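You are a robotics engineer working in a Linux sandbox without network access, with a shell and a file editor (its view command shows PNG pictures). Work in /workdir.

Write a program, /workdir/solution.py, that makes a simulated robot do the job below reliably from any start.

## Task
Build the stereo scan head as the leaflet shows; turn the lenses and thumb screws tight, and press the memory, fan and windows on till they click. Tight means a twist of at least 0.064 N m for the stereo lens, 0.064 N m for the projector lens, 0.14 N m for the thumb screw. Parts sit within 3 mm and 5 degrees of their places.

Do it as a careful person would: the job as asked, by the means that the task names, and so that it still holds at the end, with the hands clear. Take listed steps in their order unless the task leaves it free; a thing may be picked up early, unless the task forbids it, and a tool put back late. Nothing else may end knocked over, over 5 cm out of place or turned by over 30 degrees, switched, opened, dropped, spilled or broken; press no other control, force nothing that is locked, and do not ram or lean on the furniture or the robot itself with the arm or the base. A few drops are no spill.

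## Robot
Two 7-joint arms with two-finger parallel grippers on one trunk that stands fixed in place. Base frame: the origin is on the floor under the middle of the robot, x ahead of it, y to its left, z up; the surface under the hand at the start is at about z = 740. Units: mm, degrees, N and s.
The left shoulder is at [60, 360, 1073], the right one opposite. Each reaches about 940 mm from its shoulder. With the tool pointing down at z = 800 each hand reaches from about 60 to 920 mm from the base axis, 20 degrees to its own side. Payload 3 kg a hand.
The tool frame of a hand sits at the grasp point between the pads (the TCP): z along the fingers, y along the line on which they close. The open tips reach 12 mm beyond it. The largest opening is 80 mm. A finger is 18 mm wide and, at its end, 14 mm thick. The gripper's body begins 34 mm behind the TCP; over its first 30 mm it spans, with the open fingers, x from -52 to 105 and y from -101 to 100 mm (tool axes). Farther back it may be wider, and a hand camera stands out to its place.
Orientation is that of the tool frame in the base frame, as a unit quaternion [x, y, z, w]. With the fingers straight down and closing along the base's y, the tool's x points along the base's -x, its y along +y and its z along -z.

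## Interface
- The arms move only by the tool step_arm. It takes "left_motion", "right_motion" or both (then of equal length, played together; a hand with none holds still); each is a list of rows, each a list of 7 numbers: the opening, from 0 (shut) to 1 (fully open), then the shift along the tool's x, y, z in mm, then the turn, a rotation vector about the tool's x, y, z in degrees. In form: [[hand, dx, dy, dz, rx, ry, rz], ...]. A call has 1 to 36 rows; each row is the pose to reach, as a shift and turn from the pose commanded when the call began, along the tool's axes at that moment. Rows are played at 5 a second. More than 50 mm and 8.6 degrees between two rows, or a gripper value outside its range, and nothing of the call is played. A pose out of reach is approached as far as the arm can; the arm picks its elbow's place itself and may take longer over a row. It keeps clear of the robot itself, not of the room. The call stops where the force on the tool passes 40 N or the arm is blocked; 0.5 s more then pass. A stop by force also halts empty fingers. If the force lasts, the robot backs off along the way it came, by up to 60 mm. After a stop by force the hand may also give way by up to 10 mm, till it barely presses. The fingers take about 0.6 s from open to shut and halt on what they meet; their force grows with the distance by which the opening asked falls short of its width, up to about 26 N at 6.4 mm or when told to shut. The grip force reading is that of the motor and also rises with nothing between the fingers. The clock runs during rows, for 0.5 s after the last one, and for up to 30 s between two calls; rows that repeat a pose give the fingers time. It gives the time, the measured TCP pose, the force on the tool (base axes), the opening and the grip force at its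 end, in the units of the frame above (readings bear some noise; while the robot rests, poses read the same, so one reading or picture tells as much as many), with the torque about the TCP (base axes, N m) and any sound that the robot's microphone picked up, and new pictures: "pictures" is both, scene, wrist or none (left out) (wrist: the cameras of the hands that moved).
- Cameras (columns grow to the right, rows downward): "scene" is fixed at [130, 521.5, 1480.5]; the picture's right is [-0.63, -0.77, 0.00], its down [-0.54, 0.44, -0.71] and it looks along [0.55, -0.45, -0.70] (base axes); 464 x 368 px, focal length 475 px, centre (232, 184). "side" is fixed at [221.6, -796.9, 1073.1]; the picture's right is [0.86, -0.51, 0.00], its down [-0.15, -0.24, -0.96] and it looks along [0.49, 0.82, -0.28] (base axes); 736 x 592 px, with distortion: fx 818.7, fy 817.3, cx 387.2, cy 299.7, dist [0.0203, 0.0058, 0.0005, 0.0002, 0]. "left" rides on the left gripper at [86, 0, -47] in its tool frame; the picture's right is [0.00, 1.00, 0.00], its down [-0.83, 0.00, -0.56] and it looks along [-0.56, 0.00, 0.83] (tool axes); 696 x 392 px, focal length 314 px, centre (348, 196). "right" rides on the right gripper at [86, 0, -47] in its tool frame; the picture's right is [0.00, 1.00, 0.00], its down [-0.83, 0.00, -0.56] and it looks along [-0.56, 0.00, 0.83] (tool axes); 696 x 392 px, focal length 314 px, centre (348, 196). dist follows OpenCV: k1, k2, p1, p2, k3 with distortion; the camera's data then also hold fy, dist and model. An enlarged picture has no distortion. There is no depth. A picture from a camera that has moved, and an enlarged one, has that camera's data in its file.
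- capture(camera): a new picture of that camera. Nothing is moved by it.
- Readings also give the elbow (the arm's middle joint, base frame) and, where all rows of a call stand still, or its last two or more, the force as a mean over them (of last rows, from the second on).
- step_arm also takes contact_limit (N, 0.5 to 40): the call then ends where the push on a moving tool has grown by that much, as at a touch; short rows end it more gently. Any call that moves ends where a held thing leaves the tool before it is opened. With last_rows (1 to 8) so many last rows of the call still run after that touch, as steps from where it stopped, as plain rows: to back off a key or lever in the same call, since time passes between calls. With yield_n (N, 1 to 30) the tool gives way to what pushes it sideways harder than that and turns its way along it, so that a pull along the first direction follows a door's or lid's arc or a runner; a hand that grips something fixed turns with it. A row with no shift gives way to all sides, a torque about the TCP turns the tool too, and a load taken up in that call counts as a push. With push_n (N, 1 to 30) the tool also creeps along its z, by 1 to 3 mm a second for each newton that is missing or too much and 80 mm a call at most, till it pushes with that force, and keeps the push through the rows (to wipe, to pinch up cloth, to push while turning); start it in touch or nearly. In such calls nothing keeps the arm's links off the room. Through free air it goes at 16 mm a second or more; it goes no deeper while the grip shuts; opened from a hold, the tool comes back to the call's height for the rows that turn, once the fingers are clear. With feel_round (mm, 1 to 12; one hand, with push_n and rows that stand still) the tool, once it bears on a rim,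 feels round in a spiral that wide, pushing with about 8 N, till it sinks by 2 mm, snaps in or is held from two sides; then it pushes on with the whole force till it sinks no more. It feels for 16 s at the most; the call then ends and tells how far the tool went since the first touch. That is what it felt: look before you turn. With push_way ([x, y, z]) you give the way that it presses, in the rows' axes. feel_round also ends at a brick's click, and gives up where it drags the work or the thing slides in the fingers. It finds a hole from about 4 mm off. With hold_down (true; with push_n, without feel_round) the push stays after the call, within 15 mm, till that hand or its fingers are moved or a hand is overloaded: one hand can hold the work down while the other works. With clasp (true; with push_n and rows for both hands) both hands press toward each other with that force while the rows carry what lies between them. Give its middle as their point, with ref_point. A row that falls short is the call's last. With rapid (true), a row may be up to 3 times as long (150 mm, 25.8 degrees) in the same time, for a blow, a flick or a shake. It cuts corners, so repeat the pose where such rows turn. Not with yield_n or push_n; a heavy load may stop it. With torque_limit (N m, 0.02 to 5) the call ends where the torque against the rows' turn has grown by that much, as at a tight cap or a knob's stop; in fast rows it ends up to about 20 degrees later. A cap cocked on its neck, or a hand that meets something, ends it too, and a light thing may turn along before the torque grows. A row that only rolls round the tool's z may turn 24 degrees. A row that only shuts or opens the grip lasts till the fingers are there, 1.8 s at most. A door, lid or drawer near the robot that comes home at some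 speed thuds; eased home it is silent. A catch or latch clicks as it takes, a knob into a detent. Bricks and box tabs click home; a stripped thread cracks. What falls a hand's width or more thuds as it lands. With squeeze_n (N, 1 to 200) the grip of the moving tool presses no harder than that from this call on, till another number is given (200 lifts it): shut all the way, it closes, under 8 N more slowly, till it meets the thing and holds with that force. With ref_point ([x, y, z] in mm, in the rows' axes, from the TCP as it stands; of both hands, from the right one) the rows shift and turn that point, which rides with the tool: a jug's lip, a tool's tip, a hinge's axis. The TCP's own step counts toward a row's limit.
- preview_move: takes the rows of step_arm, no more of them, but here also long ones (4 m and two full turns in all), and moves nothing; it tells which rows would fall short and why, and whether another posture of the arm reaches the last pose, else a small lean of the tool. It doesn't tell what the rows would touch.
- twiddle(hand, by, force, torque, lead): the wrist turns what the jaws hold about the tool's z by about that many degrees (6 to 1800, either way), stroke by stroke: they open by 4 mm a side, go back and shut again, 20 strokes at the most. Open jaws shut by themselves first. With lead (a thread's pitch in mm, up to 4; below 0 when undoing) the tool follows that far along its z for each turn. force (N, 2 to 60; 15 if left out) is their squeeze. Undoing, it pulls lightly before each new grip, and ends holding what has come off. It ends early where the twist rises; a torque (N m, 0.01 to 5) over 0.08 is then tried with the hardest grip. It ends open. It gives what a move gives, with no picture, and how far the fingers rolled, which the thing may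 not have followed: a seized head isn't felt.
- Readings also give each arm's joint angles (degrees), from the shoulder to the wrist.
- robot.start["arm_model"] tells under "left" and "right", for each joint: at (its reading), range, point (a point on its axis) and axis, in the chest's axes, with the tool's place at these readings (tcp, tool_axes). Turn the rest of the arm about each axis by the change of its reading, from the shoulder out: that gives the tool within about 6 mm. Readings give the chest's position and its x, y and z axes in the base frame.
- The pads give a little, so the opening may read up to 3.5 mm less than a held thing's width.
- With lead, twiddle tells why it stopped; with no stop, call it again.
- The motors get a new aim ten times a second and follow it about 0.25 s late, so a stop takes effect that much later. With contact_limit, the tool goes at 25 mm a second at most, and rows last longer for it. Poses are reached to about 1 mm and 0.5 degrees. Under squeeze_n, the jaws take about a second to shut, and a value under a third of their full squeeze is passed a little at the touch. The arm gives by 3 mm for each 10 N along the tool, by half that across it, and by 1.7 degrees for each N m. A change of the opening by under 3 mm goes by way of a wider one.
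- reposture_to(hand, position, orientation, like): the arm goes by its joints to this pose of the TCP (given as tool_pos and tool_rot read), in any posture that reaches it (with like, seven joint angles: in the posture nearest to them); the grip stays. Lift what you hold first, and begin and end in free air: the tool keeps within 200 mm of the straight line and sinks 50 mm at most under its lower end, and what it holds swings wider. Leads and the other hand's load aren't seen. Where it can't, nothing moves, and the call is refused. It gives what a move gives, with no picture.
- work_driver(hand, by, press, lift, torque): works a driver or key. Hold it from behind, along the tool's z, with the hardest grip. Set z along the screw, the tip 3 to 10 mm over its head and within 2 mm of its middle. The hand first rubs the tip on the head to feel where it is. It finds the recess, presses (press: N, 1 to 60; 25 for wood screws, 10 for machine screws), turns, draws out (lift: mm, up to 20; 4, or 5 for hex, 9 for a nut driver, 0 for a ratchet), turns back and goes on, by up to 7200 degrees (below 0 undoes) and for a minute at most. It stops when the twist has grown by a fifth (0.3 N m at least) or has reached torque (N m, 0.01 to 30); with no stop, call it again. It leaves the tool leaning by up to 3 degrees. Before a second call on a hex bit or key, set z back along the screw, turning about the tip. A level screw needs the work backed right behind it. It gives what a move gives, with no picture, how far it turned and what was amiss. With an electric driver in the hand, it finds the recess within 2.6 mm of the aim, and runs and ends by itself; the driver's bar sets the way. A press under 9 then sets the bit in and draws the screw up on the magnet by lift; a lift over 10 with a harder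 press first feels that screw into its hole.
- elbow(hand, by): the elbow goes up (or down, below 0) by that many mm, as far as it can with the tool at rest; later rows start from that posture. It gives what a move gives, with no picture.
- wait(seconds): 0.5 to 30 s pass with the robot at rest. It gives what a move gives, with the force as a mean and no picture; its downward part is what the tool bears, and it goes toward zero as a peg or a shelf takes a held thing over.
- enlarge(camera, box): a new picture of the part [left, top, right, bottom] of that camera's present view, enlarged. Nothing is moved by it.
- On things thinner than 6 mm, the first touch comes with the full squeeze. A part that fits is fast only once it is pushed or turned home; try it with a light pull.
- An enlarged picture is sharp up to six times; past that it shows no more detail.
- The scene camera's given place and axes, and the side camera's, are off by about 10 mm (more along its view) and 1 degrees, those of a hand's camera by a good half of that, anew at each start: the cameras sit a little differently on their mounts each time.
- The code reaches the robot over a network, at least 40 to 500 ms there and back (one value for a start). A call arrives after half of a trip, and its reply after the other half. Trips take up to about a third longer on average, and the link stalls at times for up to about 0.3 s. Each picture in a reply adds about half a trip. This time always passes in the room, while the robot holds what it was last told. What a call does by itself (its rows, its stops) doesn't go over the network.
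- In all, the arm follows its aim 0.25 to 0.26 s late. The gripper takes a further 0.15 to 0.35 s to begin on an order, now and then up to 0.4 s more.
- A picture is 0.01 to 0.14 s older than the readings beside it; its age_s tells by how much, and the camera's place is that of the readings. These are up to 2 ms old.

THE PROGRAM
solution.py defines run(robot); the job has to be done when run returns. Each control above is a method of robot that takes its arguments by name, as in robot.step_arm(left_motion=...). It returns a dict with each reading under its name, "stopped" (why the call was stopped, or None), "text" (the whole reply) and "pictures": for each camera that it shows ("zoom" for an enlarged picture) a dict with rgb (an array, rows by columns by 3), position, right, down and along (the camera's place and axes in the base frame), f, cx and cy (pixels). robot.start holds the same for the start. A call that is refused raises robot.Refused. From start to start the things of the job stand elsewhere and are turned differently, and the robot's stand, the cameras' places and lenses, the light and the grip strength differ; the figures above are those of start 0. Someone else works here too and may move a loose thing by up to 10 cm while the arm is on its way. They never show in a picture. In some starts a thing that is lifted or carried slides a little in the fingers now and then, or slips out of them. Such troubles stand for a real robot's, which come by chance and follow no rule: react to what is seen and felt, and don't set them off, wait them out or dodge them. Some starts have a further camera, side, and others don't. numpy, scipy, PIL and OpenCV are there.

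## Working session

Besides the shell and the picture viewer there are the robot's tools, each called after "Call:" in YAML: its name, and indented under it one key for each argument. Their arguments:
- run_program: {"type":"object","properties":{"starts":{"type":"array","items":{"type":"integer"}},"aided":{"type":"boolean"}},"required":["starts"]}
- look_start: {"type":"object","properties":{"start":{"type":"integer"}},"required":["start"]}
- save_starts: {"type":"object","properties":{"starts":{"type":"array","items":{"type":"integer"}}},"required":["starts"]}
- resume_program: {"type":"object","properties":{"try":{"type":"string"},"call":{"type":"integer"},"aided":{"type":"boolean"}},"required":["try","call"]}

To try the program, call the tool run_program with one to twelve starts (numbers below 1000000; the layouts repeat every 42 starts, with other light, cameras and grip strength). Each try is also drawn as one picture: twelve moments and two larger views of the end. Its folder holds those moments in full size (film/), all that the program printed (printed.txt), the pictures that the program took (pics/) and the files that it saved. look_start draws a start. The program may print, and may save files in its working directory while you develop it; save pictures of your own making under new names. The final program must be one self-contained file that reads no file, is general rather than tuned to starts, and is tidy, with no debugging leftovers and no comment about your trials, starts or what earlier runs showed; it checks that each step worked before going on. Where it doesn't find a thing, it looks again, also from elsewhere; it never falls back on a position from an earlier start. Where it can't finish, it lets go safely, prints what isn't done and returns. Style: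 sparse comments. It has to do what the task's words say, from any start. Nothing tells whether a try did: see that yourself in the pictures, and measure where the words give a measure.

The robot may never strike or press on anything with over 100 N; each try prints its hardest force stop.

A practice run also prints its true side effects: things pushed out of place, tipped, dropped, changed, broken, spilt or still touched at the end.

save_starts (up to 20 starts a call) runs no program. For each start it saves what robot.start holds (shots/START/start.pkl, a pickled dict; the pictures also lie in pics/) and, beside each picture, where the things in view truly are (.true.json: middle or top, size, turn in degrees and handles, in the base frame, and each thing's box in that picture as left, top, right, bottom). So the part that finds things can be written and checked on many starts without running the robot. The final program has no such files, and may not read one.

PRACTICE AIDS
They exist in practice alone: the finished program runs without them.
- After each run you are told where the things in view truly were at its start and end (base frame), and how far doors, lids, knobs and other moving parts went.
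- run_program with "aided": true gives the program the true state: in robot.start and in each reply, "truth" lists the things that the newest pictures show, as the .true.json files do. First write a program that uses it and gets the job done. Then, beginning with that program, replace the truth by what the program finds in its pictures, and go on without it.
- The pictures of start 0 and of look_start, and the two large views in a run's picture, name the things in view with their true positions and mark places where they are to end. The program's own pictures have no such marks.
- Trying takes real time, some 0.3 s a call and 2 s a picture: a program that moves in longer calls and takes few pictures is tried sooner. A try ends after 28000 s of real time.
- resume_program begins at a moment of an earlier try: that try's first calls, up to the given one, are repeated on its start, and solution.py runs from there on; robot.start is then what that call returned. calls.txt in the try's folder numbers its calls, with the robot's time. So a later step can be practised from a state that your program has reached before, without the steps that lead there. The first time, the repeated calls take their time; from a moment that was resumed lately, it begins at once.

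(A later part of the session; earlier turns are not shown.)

Call:
run_program:
  starts: [42,43,44,45,46,47,48,49,50,51]

```text
start 42: the program ran to its end; ended at 1621 s after 559 calls; force stops 3, the hardest at 40 N; side effects: none; picture: runs/031_start42/film.png
truly, at the start (base frame, mm): scanner chassis middle [696.0, 22.0, 782.0], turned -97.0 degrees; processor board middle [798.0, 235.0, 746.0], turned -90.0 degrees; copper heat sink middle [526.0, 221.0, 750.0], turned -88.0 degrees; camera module middle [567.0, -158.0, 756.0], turned -91.0 degrees; camera module middle [574.0, -298.0, 756.0], turned -72.0 degrees; pattern projector middle [528.0, -381.0, 755.0], turned -105.0 degrees; stripe slide middle [627.0, -261.0, 748.0], turned -71.0 degrees; texture camera middle [815.0, -314.0, 768.0], turned -99.0 degrees; drying cartridge middle [636.0, -391.0, 755.0], turned -91.0 degrees; scanner cover middle [858.0, -14.0, 776.0], turned -99.0 degrees; cooling fan middle [674.0, 274.0, 746.0], turned -79.0 degrees; memory module middle [874.0, 284.0, 770.0], turned -98.0 degrees; stereo lens middle [685.0, -259.0, 757.0], turned -107.0 degrees; stereo lens middle [666.0, -332.0, 757.0], turned -110.0 degrees; projector lens middle [781.0, -251.0, 757.0], turned -111.0 degrees; thumb screw middle [884.0, 359.0, 758.0], turned -98.0 degrees
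truly, at the end (base frame, mm): scanner chassis middle [521.0, 166.0, 782.0], turned -70.0 degrees; processor board middle [501.0, 225.0, 771.0], turned -70.0 degrees; copper heat sink middle [497.0, 237.0, 779.0], turned -70.0 degrees; camera module middle [479.0, 284.0, 772.0], turned -70.0 degrees; camera module middle [564.0, 48.0, 772.0], turned -70.0 degrees; pattern projector middle [528.0, 149.0, 771.0], turned -70.0 degrees; stripe slide middle [528.0, 149.0, 787.0], turned -74.0 degrees; texture camera middle [541.0, 111.0, 784.0], turned -70.0 degrees; drying cartridge middle [551.0, 82.0, 771.0], turned -24.0 degrees; scanner cover middle [522.0, 166.0, 792.0], turned -70.0 degrees; cooling fan middle [497.0, 237.0, 791.0], turned -70.0 degrees; memory module middle [508.0, 204.0, 778.0], turned -70.0 degrees; stereo lens middle [479.0, 284.0, 801.0], turned -58.0 degrees; stereo lens middle [564.0, 48.0, 801.0], turned -61.0 degrees; projector lens middle [528.0, 149.0, 797.0], turned -76.0 degrees; thumb screw middle [464.0, 326.0, 831.0], turned 174.0 degrees
15 Trouble('the way is blocked')

start 43: the program ran to its end; ended at 4692 s after 1297 calls; force stops 0; side effects: none; picture: runs/031_start43/film.png
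truly, at the start (base frame, mm): scanner chassis middle [694.0, 23.0, 782.0], turned -87.0 degrees; processor board middle [650.0, 307.0, 746.0], turned -90.0 degrees; copper heat sink middle [571.0, 206.0, 750.0], turned -76.0 degrees; camera module middle [580.0, -262.0, 756.0], turned -110.0 degrees; camera module middle [545.0, -342.0, 756.0], turned -82.0 degrees; pattern projector middle [649.0, -435.0, 755.0], turned -109.0 degrees; stripe slide middle [731.0, -370.0, 748.0], turned -107.0 degrees; texture camera middle [663.0, -286.0, 768.0], turned -64.0 degrees; drying cartridge middle [776.0, -395.0, 755.0], turned -58.0 degrees; scanner cover middle [826.0, 38.0, 776.0], turned -87.0 degrees; cooling fan middle [566.0, 277.0, 746.0], turned -120.0 degrees; memory module middle [831.0, 278.0, 770.0], turned -100.0 degrees; stereo lens middle [732.0, -241.0, 757.0], turned -96.0 degrees; stereo lens middle [784.0, -334.0, 757.0], turned -61.0 degrees; projector lens middle [605.0, -182.0, 757.0], turned -51.0 degrees; thumb screw middle [844.0, 353.0, 758.0], turned -100.0 degrees
truly, at the end (base frame, mm): scanner chassis middle [686.0, 23.0, 782.0], turned -86.0 degrees; processor board middle [682.0, 85.0, 771.0], turned -86.0 degrees; copper heat sink middle [681.0, 98.0, 779.0], turned -85.0 degrees; camera module middle [677.0, 148.0, 772.0], turned -85.0 degrees; camera module middle [696.0, -101.0, 772.0], turned -85.0 degrees; pattern projector middle [688.0, 6.0, 771.0], turned -86.0 degrees; stripe slide middle [688.0, 6.0, 787.0], turned -85.0 degrees; texture camera middle [691.0, -35.0, 784.0], turned -86.0 degrees; drying cartridge middle [693.0, -65.0, 771.0], turned -24.0 degrees; scanner cover middle [686.0, 23.0, 792.0], turned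 -86.0 degrees; cooling fan middle [681.0, 98.0, 791.0], turned -85.0 degrees; memory module middle [683.0, 63.0, 779.0], turned -85.0 degrees; stereo lens middle [677.0, 148.0, 801.0], turned -77.0 degrees; stereo lens middle [696.0, -101.0, 801.0], turned -40.0 degrees; projector lens middle [688.0, 6.0, 797.0], turned -29.0 degrees; thumb screw middle [673.0, 193.0, 829.0], turned -150.0 degrees
16 Trouble('the thumb screw is nowhere to be seen')

start 44: the program ran to its end; ended at 4212 s after 1111 calls; force stops 0; side effects: none; picture: runs/031_start44/film.png
truly, at the start (base frame, mm): scanner chassis middle [694.0, -20.0, 782.0], turned -100.0 degrees; processor board middle [669.0, 277.0, 746.0], turned -74.0 degrees; copper heat sink middle [545.0, 195.0, 750.0], turned -72.0 degrees; camera module middle [518.0, -253.0, 756.0], turned -96.0 degrees; camera module middle [529.0, -342.0, 756.0], turned -69.0 degrees; pattern projector middle [615.0, -393.0, 755.0], turned -71.0 degrees; stripe slide middle [577.0, -301.0, 748.0], turned -106.0 degrees; texture camera middle [793.0, -340.0, 768.0], turned -116.0 degrees; drying cartridge middle [845.0, -297.0, 755.0], turned -99.0 degrees; scanner cover middle [858.0, 14.0, 776.0], turned -91.0 degrees; cooling fan middle [535.0, 280.0, 746.0], turned -102.0 degrees; memory module middle [842.0, 254.0, 770.0], turned -106.0 degrees; stereo lens middle [552.0, -192.0, 757.0], turned -99.0 degrees; stereo lens middle [659.0, -288.0, 757.0], turned -96.0 degrees; projector lens middle [782.0, -261.0, 757.0], turned -82.0 degrees; thumb screw middle [863.0, 327.0, 758.0], turned -106.0 degrees
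truly, at the end (base frame, mm): scanner chassis middle [694.0, -20.0, 782.0], turned -100.0 degrees; processor board middle [706.0, 42.0, 771.0], turned -100.0 degrees; copper heat sink middle [708.0, 55.0, 779.0], turned -100.0 degrees; camera module middle [716.0, 103.0, 772.0], turned -100.0 degrees; camera module middle [673.0, -143.0, 772.0], turned -99.0 degrees; pattern projector middle [691.0, -37.0, 771.0], turned -100.0 degrees; stripe slide middle [692.0, -37.0, 787.0], turned -101.0 degrees; texture camera middle [685.0, -76.0, 784.0], turned -100.0 degrees; drying cartridge middle [679.0, -107.0, 771.0], turned -108.0 degrees; scanner cover middle [694.0, -20.0, 792.0], turned -100.0 degrees; cooling fan middle [708.0, 55.0, 791.0], turned -100.0 degrees; memory module middle [702.0, 20.0, 779.0], turned -100.0 degrees; stereo lens middle [716.0, 103.0, 801.0], turned -48.0 degrees; stereo lens middle [673.0, -143.0, 801.0], turned -90.0 degrees; projector lens middle [691.0, -37.0, 797.0], turned -60.0 degrees; thumb screw middle [665.0, -187.0, 829.0], turned 175.0 degrees
16 Trouble('the thumb screw is nowhere to be seen')

start 45: the program ran to its end; ended at 579 s after 242 calls; force stops 0; side effects: sc camera1 on the floor; picture: runs/031_start45/film.png
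truly, at the start (base frame, mm): scanner chassis middle [715.0, 18.0, 782.0], turned -92.0 degrees; processor board middle [661.0, 288.0, 746.0], turned -80.0 degrees; copper heat sink middle [530.0, 162.0, 750.0], turned -111.0 degrees; camera module middle [600.0, -109.0, 756.0], turned -105.0 degrees; camera module middle [561.0, -262.0, 756.0], turned -92.0 degrees; pattern projector middle [690.0, -445.0, 755.0], turned -81.0 degrees; stripe slide middle [674.0, -356.0, 748.0], turned -109.0 degrees; texture camera middle [823.0, -328.0, 768.0], turned -99.0 degrees; drying cartridge middle [778.0, -319.0, 755.0], turned -103.0 degrees; scanner cover middle [857.0, 7.0, 776.0], turned -94.0 degrees; cooling fan middle [529.0, 270.0, 746.0], turned -70.0 degrees; memory module middle [821.0, 314.0, 770.0], turned -92.0 degrees; stereo lens middle [635.0, -167.0, 757.0], turned -69.0 degrees; stereo lens middle [709.0, -236.0, 757.0], turned -86.0 degrees; projector lens middle [824.0, -252.0, 757.0], turned -88.0 degrees; thumb screw middle [823.0, 390.0, 758.0], turned -92.0 degrees
truly, at the end (base frame, mm): scanner chassis middle [715.0, 19.0, 782.0], turned -92.0 degrees; processor board middle [717.0, 81.0, 771.0], turned -92.0 degrees; copper heat sink middle [717.0, 94.0, 779.0], turned -92.0 degrees; camera module middle [719.0, 144.0, 772.0], turned -92.0 degrees; camera module middle [-163.0, -205.0, 15.0], turned -61.0 degrees; pattern projector middle [714.0, 0.0, 771.0], turned -92.0 degrees; stripe slide middle [674.0, -356.0, 748.0], turned -109.0 degrees; texture camera middle [823.0, -328.0, 768.0], turned -99.0 degrees; drying cartridge middle [778.0, -319.0, 755.0], turned -103.0 degrees; scanner cover middle [857.0, 7.0, 776.0], turned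 -94.0 degrees; cooling fan middle [717.0, 94.0, 791.0], turned -92.0 degrees; memory module middle [716.0, 59.0, 778.0], turned -92.0 degrees; stereo lens middle [635.0, -167.0, 757.0], turned -69.0 degrees; stereo lens middle [709.0, -236.0, 757.0], turned -86.0 degrees; projector lens middle [824.0, -252.0, 757.0], turned -88.0 degrees; thumb screw middle [823.0, 390.0, 758.0], turned -92.0 degrees
7 Trouble('the camera module is nowhere to be seen')

start 46: the program ran to its end; ended at 2670 s after 796 calls; force stops 0; side effects: none; picture: runs/031_start46/film.png
truly, at the start (base frame, mm): scanner chassis middle [649.0, 16.0, 782.0], turned -89.0 degrees; processor board middle [729.0, 226.0, 746.0], turned -93.0 degrees; copper heat sink middle [551.0, 164.0, 750.0], turned -115.0 degrees; camera module middle [535.0, -213.0, 756.0], turned -121.0 degrees; camera module middle [675.0, -300.0, 756.0], turned -100.0 degrees; pattern projector middle [592.0, -410.0, 755.0], turned -60.0 degrees; stripe slide middle [655.0, -391.0, 748.0], turned -71.0 degrees; texture camera middle [608.0, -215.0, 768.0], turned -57.0 degrees; drying cartridge middle [778.0, -311.0, 755.0], turned -118.0 degrees; scanner cover middle [844.0, 8.0, 776.0], turned -83.0 degrees; cooling fan middle [523.0, 247.0, 746.0], turned -100.0 degrees; memory module middle [818.0, 268.0, 770.0], turned -127.0 degrees; stereo lens middle [564.0, -154.0, 757.0], turned -63.0 degrees; stereo lens middle [728.0, -243.0, 757.0], turned -68.0 degrees; projector lens middle [729.0, -137.0, 757.0], turned -73.0 degrees; thumb screw middle [864.0, 329.0, 758.0], turned -127.0 degrees
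truly, at the end (base frame, mm): scanner chassis middle [649.0, 16.0, 782.0], turned -89.0 degrees; processor board middle [648.0, 79.0, 771.0], turned -89.0 degrees; copper heat sink middle [648.0, 92.0, 779.0], turned -89.0 degrees; camera module middle [648.0, 141.0, 772.0], turned -89.0 degrees; camera module middle [650.0, -109.0, 772.0], turned -89.0 degrees; pattern projector middle [649.0, -2.0, 771.0], turned -89.0 degrees; stripe slide middle [649.0, -2.0, 787.0], turned -88.0 degrees; texture camera middle [650.0, -42.0, 784.0], turned -89.0 degrees; drying cartridge middle [650.0, -72.0, 771.0], turned -130.0 degrees; scanner cover middle [649.0, 17.0, 792.0], turned -89.0 degrees; cooling fan middle [648.0, 92.0, 791.0], turned -89.0 degrees; memory module middle [648.0, 57.0, 779.0], turned -89.0 degrees; stereo lens middle [648.0, 141.0, 801.0], turned -91.0 degrees; stereo lens middle [650.0, -109.0, 801.0], turned -67.0 degrees; projector lens middle [649.0, -2.0, 797.0], turned -41.0 degrees; thumb screw middle [651.0, -154.0, 829.0], turned 154.0 degrees

start 47: the program ran to its end; ended at 4260 s after 1114 calls; force stops 0; side effects: none; picture: runs/031_start47/film.png
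truly, at the start (base frame, mm): scanner chassis middle [694.0, -2.0, 782.0], turned -82.0 degrees; processor board middle [681.0, 249.0, 746.0], turned -98.0 degrees; copper heat sink middle [596.0, 112.0, 750.0], turned -88.0 degrees; camera module middle [534.0, -216.0, 756.0], turned -101.0 degrees; camera module middle [520.0, -265.0, 756.0], turned -95.0 degrees; pattern projector middle [540.0, -406.0, 755.0], turned -123.0 degrees; stripe slide middle [635.0, -388.0, 748.0], turned -106.0 degrees; texture camera middle [801.0, -320.0, 768.0], turned -82.0 degrees; drying cartridge middle [849.0, -330.0, 755.0], turned -112.0 degrees; scanner cover middle [829.0, -106.0, 776.0], turned -89.0 degrees; cooling fan middle [547.0, 187.0, 746.0], turned -94.0 degrees; memory module middle [871.0, 253.0, 770.0], turned -58.0 degrees; stereo lens middle [572.0, -167.0, 757.0], turned -93.0 degrees; stereo lens middle [693.0, -238.0, 757.0], turned -89.0 degrees; projector lens middle [745.0, -233.0, 757.0], turned -90.0 degrees; thumb screw middle [831.0, 318.0, 758.0], turned -58.0 degrees
truly, at the end (base frame, mm): scanner chassis middle [693.0, -2.0, 782.0], turned -82.0 degrees; processor board middle [685.0, 60.0, 771.0], turned -82.0 degrees; copper heat sink middle [683.0, 73.0, 779.0], turned -82.0 degrees; camera module middle [675.0, 122.0, 772.0], turned -81.0 degrees; camera module middle [711.0, -126.0, 772.0], turned -81.0 degrees; pattern projector middle [696.0, -20.0, 771.0], turned -81.0 degrees; stripe slide middle [696.0, -20.0, 787.0], turned -80.0 degrees; texture camera middle [702.0, -59.0, 784.0], turned -82.0 degrees; drying cartridge middle [706.0, -90.0, 771.0], turned -134.0 degrees; scanner cover middle [694.0, -2.0, 792.0], turned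 -82.0 degrees; cooling fan middle [683.0, 73.0, 791.0], turned -82.0 degrees; memory module middle [688.0, 38.0, 779.0], turned -82.0 degrees; stereo lens middle [675.0, 122.0, 801.0], turned -67.0 degrees; stereo lens middle [711.0, -126.0, 801.0], turned -66.0 degrees; projector lens middle [696.0, -20.0, 797.0], turned -65.0 degrees; thumb screw middle [669.0, 166.0, 829.0], turned -107.0 degrees
15 Trouble('the thumb screw is nowhere to be seen')

start 48: the program ran to its end; ended at 2139 s after 733 calls; force stops 0; side effects: none; picture: runs/031_start48/film.png
truly, at the start (base frame, mm): scanner chassis middle [662.0, -6.0, 782.0], turned -92.0 degrees; processor board middle [792.0, 172.0, 746.0], turned -110.0 degrees; copper heat sink middle [582.0, 212.0, 750.0], turned -111.0 degrees; camera module middle [522.0, -227.0, 756.0], turned -96.0 degrees; camera module middle [569.0, -280.0, 756.0], turned -68.0 degrees; pattern projector middle [556.0, -388.0, 755.0], turned -66.0 degrees; stripe slide middle [694.0, -411.0, 748.0], turned -87.0 degrees; texture camera middle [600.0, -329.0, 768.0], turned -112.0 degrees; drying cartridge middle [690.0, -305.0, 755.0], turned -98.0 degrees; scanner cover middle [836.0, -84.0, 776.0], turned -105.0 degrees; cooling fan middle [562.0, 276.0, 746.0], turned -82.0 degrees; memory module middle [838.0, 293.0, 770.0], turned -76.0 degrees; stereo lens middle [656.0, -244.0, 757.0], turned -74.0 degrees; stereo lens middle [679.0, -346.0, 757.0], turned -88.0 degrees; projector lens middle [707.0, -246.0, 757.0], turned -96.0 degrees; thumb screw middle [820.0, 367.0, 758.0], turned -76.0 degrees
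truly, at the end (base frame, mm): scanner chassis middle [661.0, -6.0, 782.0], turned -92.0 degrees; processor board middle [663.0, 56.0, 771.0], turned -92.0 degrees; copper heat sink middle [663.0, 69.0, 779.0], turned -92.0 degrees; camera module middle [666.0, 119.0, 772.0], turned -91.0 degrees; camera module middle [657.0, -131.0, 772.0], turned -91.0 degrees; pattern projector middle [661.0, -24.0, 771.0], turned -92.0 degrees; stripe slide middle [661.0, -24.0, 787.0], turned -93.0 degrees; texture camera middle [659.0, -64.0, 784.0], turned -92.0 degrees; drying cartridge middle [658.0, -95.0, 771.0], turned -85.0 degrees; scanner cover middle [661.0, -6.0, 792.0], turned -92.0 degrees; cooling fan middle [663.0, 69.0, 791.0], turned -92.0 degrees; memory module middle [662.0, 34.0, 779.0], turned -92.0 degrees; stereo lens middle [666.0, 119.0, 801.0], turned -30.0 degrees; stereo lens middle [657.0, -131.0, 801.0], turned -59.0 degrees; projector lens middle [661.0, -24.0, 797.0], turned -23.0 degrees; thumb screw middle [667.0, 164.0, 829.0], turned -119.0 degrees

start 49: the program ran to its end; ended at 2535 s after 887 calls; force stops 0; side effects: none; picture: runs/031_start49/film.png
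truly, at the start (base frame, mm): scanner chassis middle [668.0, -10.0, 782.0], turned -80.0 degrees; processor board middle [724.0, 240.0, 746.0], turned -92.0 degrees; copper heat sink middle [520.0, 247.0, 750.0], turned -96.0 degrees; camera module middle [557.0, -244.0, 756.0], turned -64.0 degrees; camera module middle [570.0, -310.0, 756.0], turned -56.0 degrees; pattern projector middle [619.0, -425.0, 755.0], turned -55.0 degrees; stripe slide middle [769.0, -293.0, 748.0], turned -56.0 degrees; texture camera middle [725.0, -315.0, 768.0], turned -97.0 degrees; drying cartridge middle [709.0, -430.0, 755.0], turned -102.0 degrees; scanner cover middle [812.0, -57.0, 776.0], turned -84.0 degrees; cooling fan middle [597.0, 234.0, 746.0], turned -102.0 degrees; memory module middle [861.0, 171.0, 770.0], turned -86.0 degrees; stereo lens middle [650.0, -243.0, 757.0], turned -103.0 degrees; stereo lens middle [647.0, -298.0, 757.0], turned -63.0 degrees; projector lens middle [729.0, -249.0, 757.0], turned -84.0 degrees; thumb screw middle [856.0, 246.0, 758.0], turned -86.0 degrees
truly, at the end (base frame, mm): scanner chassis middle [661.0, -7.0, 782.0], turned -79.0 degrees; processor board middle [649.0, 54.0, 771.0], turned -79.0 degrees; copper heat sink middle [647.0, 67.0, 779.0], turned -79.0 degrees; camera module middle [636.0, 116.0, 772.0], turned -78.0 degrees; camera module middle [686.0, -130.0, 772.0], turned -78.0 degrees; pattern projector middle [665.0, -25.0, 771.0], turned -79.0 degrees; stripe slide middle [665.0, -25.0, 787.0], turned -79.0 degrees; texture camera middle [673.0, -64.0, 784.0], turned -79.0 degrees; drying cartridge middle [679.0, -94.0, 771.0], turned -61.0 degrees; scanner cover middle [661.0, -7.0, 792.0], turned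 -79.0 degrees; cooling fan middle [647.0, 67.0, 791.0], turned -79.0 degrees; memory module middle [653.0, 32.0, 779.0], turned -79.0 degrees; stereo lens middle [636.0, 116.0, 801.0], turned -92.0 degrees; stereo lens middle [686.0, -130.0, 801.0], turned -38.0 degrees; projector lens middle [665.0, -25.0, 797.0], turned -71.0 degrees; thumb screw middle [627.0, 159.0, 829.0], turned -139.0 degrees

start 50: the program ran to its end; ended at 4293 s after 1032 calls; force stops 0; side effects: none; picture: runs/031_start50/film.png
truly, at the start (base frame, mm): scanner chassis middle [674.0, 17.0, 782.0], turned -105.0 degrees; processor board middle [689.0, 299.0, 746.0], turned -108.0 degrees; copper heat sink middle [548.0, 235.0, 750.0], turned -116.0 degrees; camera module middle [689.0, -211.0, 756.0], turned -95.0 degrees; camera module middle [584.0, -315.0, 756.0], turned -94.0 degrees; pattern projector middle [603.0, -419.0, 755.0], turned -106.0 degrees; stripe slide middle [670.0, -424.0, 748.0], turned -106.0 degrees; texture camera middle [785.0, -288.0, 768.0], turned -106.0 degrees; drying cartridge middle [800.0, -366.0, 755.0], turned -100.0 degrees; scanner cover middle [860.0, 42.0, 776.0], turned -83.0 degrees; cooling fan middle [525.0, 337.0, 746.0], turned -84.0 degrees; memory module middle [871.0, 282.0, 770.0], turned -69.0 degrees; stereo lens middle [666.0, -265.0, 757.0], turned -109.0 degrees; stereo lens middle [669.0, -345.0, 757.0], turned -100.0 degrees; projector lens middle [750.0, -219.0, 757.0], turned -108.0 degrees; thumb screw middle [844.0, 353.0, 758.0], turned -69.0 degrees
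truly, at the end (base frame, mm): scanner chassis middle [674.0, 17.0, 782.0], turned -105.0 degrees; processor board middle [691.0, 77.0, 771.0], turned -105.0 degrees; copper heat sink middle [695.0, 89.0, 779.0], turned -105.0 degrees; camera module middle [708.0, 137.0, 772.0], turned -105.0 degrees; camera module middle [641.0, -104.0, 772.0], turned -104.0 degrees; pattern projector middle [670.0, -1.0, 771.0], turned -105.0 degrees; stripe slide middle [670.0, -1.0, 787.0], turned -103.0 degrees; texture camera middle [659.0, -39.0, 784.0], turned -106.0 degrees; drying cartridge middle [651.0, -69.0, 771.0], turned -85.0 degrees; scanner cover middle [675.0, 17.0, 792.0], turned -105.0 degrees; cooling fan middle [695.0, 89.0, 791.0], turned -105.0 degrees; memory module middle [686.0, 55.0, 779.0], turned -106.0 degrees; stereo lens middle [708.0, 137.0, 801.0], turned -79.0 degrees; stereo lens middle [641.0, -104.0, 801.0], turned -69.0 degrees; projector lens middle [670.0, -1.0, 797.0], turned -108.0 degrees; thumb screw middle [719.0, 180.0, 829.0], turned -103.0 degrees
16 Trouble('the thumb screw is nowhere to be seen')

start 51: the program ran to its end; ended at 4191 s after 1081 calls; force stops 0; side effects: none; picture: runs/031_start51/film.png
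truly, at the start (base frame, mm): scanner chassis middle [702.0, 18.0, 782.0], turned -86.0 degrees; processor board middle [667.0, 292.0, 746.0], turned -98.0 degrees; copper heat sink middle [565.0, 162.0, 750.0], turned -98.0 degrees; camera module middle [545.0, -190.0, 756.0], turned -127.0 degrees; camera module middle [574.0, -278.0, 756.0], turned -83.0 degrees; pattern projector middle [608.0, -421.0, 755.0], turned -68.0 degrees; stripe slide middle [532.0, -393.0, 748.0], turned -125.0 degrees; texture camera middle [820.0, -291.0, 768.0], turned -65.0 degrees; drying cartridge middle [708.0, -344.0, 755.0], turned -106.0 degrees; scanner cover middle [814.0, -18.0, 776.0], turned -89.0 degrees; cooling fan middle [518.0, 230.0, 746.0], turned -94.0 degrees; memory module middle [880.0, 268.0, 770.0], turned -111.0 degrees; stereo lens middle [585.0, -109.0, 757.0], turned -104.0 degrees; stereo lens middle [649.0, -238.0, 757.0], turned -89.0 degrees; projector lens middle [720.0, -246.0, 757.0], turned -103.0 degrees; thumb screw middle [907.0, 339.0, 758.0], turned -111.0 degrees
truly, at the end (base frame, mm): scanner chassis middle [702.0, 18.0, 782.0], turned -86.0 degrees; processor board middle [698.0, 80.0, 771.0], turned -86.0 degrees; copper heat sink middle [697.0, 94.0, 779.0], turned -86.0 degrees; camera module middle [693.0, 143.0, 772.0], turned -85.0 degrees; camera module middle [710.0, -107.0, 772.0], turned -86.0 degrees; pattern projector middle [703.0, 0.0, 771.0], turned -86.0 degrees; stripe slide middle [703.0, 0.0, 787.0], turned -87.0 degrees; texture camera middle [705.0, -40.0, 784.0], turned -86.0 degrees; drying cartridge middle [707.0, -70.0, 771.0], turned -87.0 degrees; scanner cover middle [702.0, 18.0, 792.0], turned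 -86.0 degrees; cooling fan middle [697.0, 94.0, 791.0], turned -86.0 degrees; memory module middle [699.0, 59.0, 779.0], turned -86.0 degrees; stereo lens middle [693.0, 143.0, 801.0], turned -83.0 degrees; stereo lens middle [710.0, -107.0, 801.0], turned -86.0 degrees; projector lens middle [703.0, 0.0, 797.0], turned -83.0 degrees; thumb screw middle [690.0, 188.0, 829.0], turned 157.0 degrees
16 Trouble('the thumb screw is nowhere to be seen')
```

```bash
cd /workdir; ls; ls runs | tail -30; wc -l src/*.py; cat dev/brief.sh
```

```text
dev
old
pics
runs
shots
solution.py
src
start0
027_start14
027_start15
027_start16
027_start17
028_start10
028_start11
028_start12
028_start13
028_start14
029_start10
029_start11
029_start12
029_start13
029_start14
029_start15
029_start16
029_start17
029_start18
029_start19
030_start19
031_start42
031_start43
031_start44
031_start45
031_start46
031_start47
031_start48
031_start49
031_start50
031_start51
    84 src/a_head.py
   310 src/b_vision.py
   189 src/c_things.py
   243 src/c_x_fallen.py
   217 src/d_arm.py
   168 src/e_plan.py
   236 src/e_x_rescue.py
   630 src/f_job.py
    11 src/g_run.py
  2088 total
#!/bin/bash
# brief.sh TRY: the log without plain calls
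awk '/^   #/{c=$1; if ($0 ~ /stopped|heard: [^s]|short|out of reach/) {sub(/ j=[-0-9,]*/,""); gsub(/  */," "); print substr($0,1,'${2:-210}')}; next} /fit #|^ *File|^    |checkpoint|in hand 0.[6-9]| sag |level/{next} {gsub(/  */," "); gsub(/array/,""); print c, substr($0,1,170)}' /workdir/runs/$1/log.txt | sed -n '/leaflet/,$p' | tail -n +2
```

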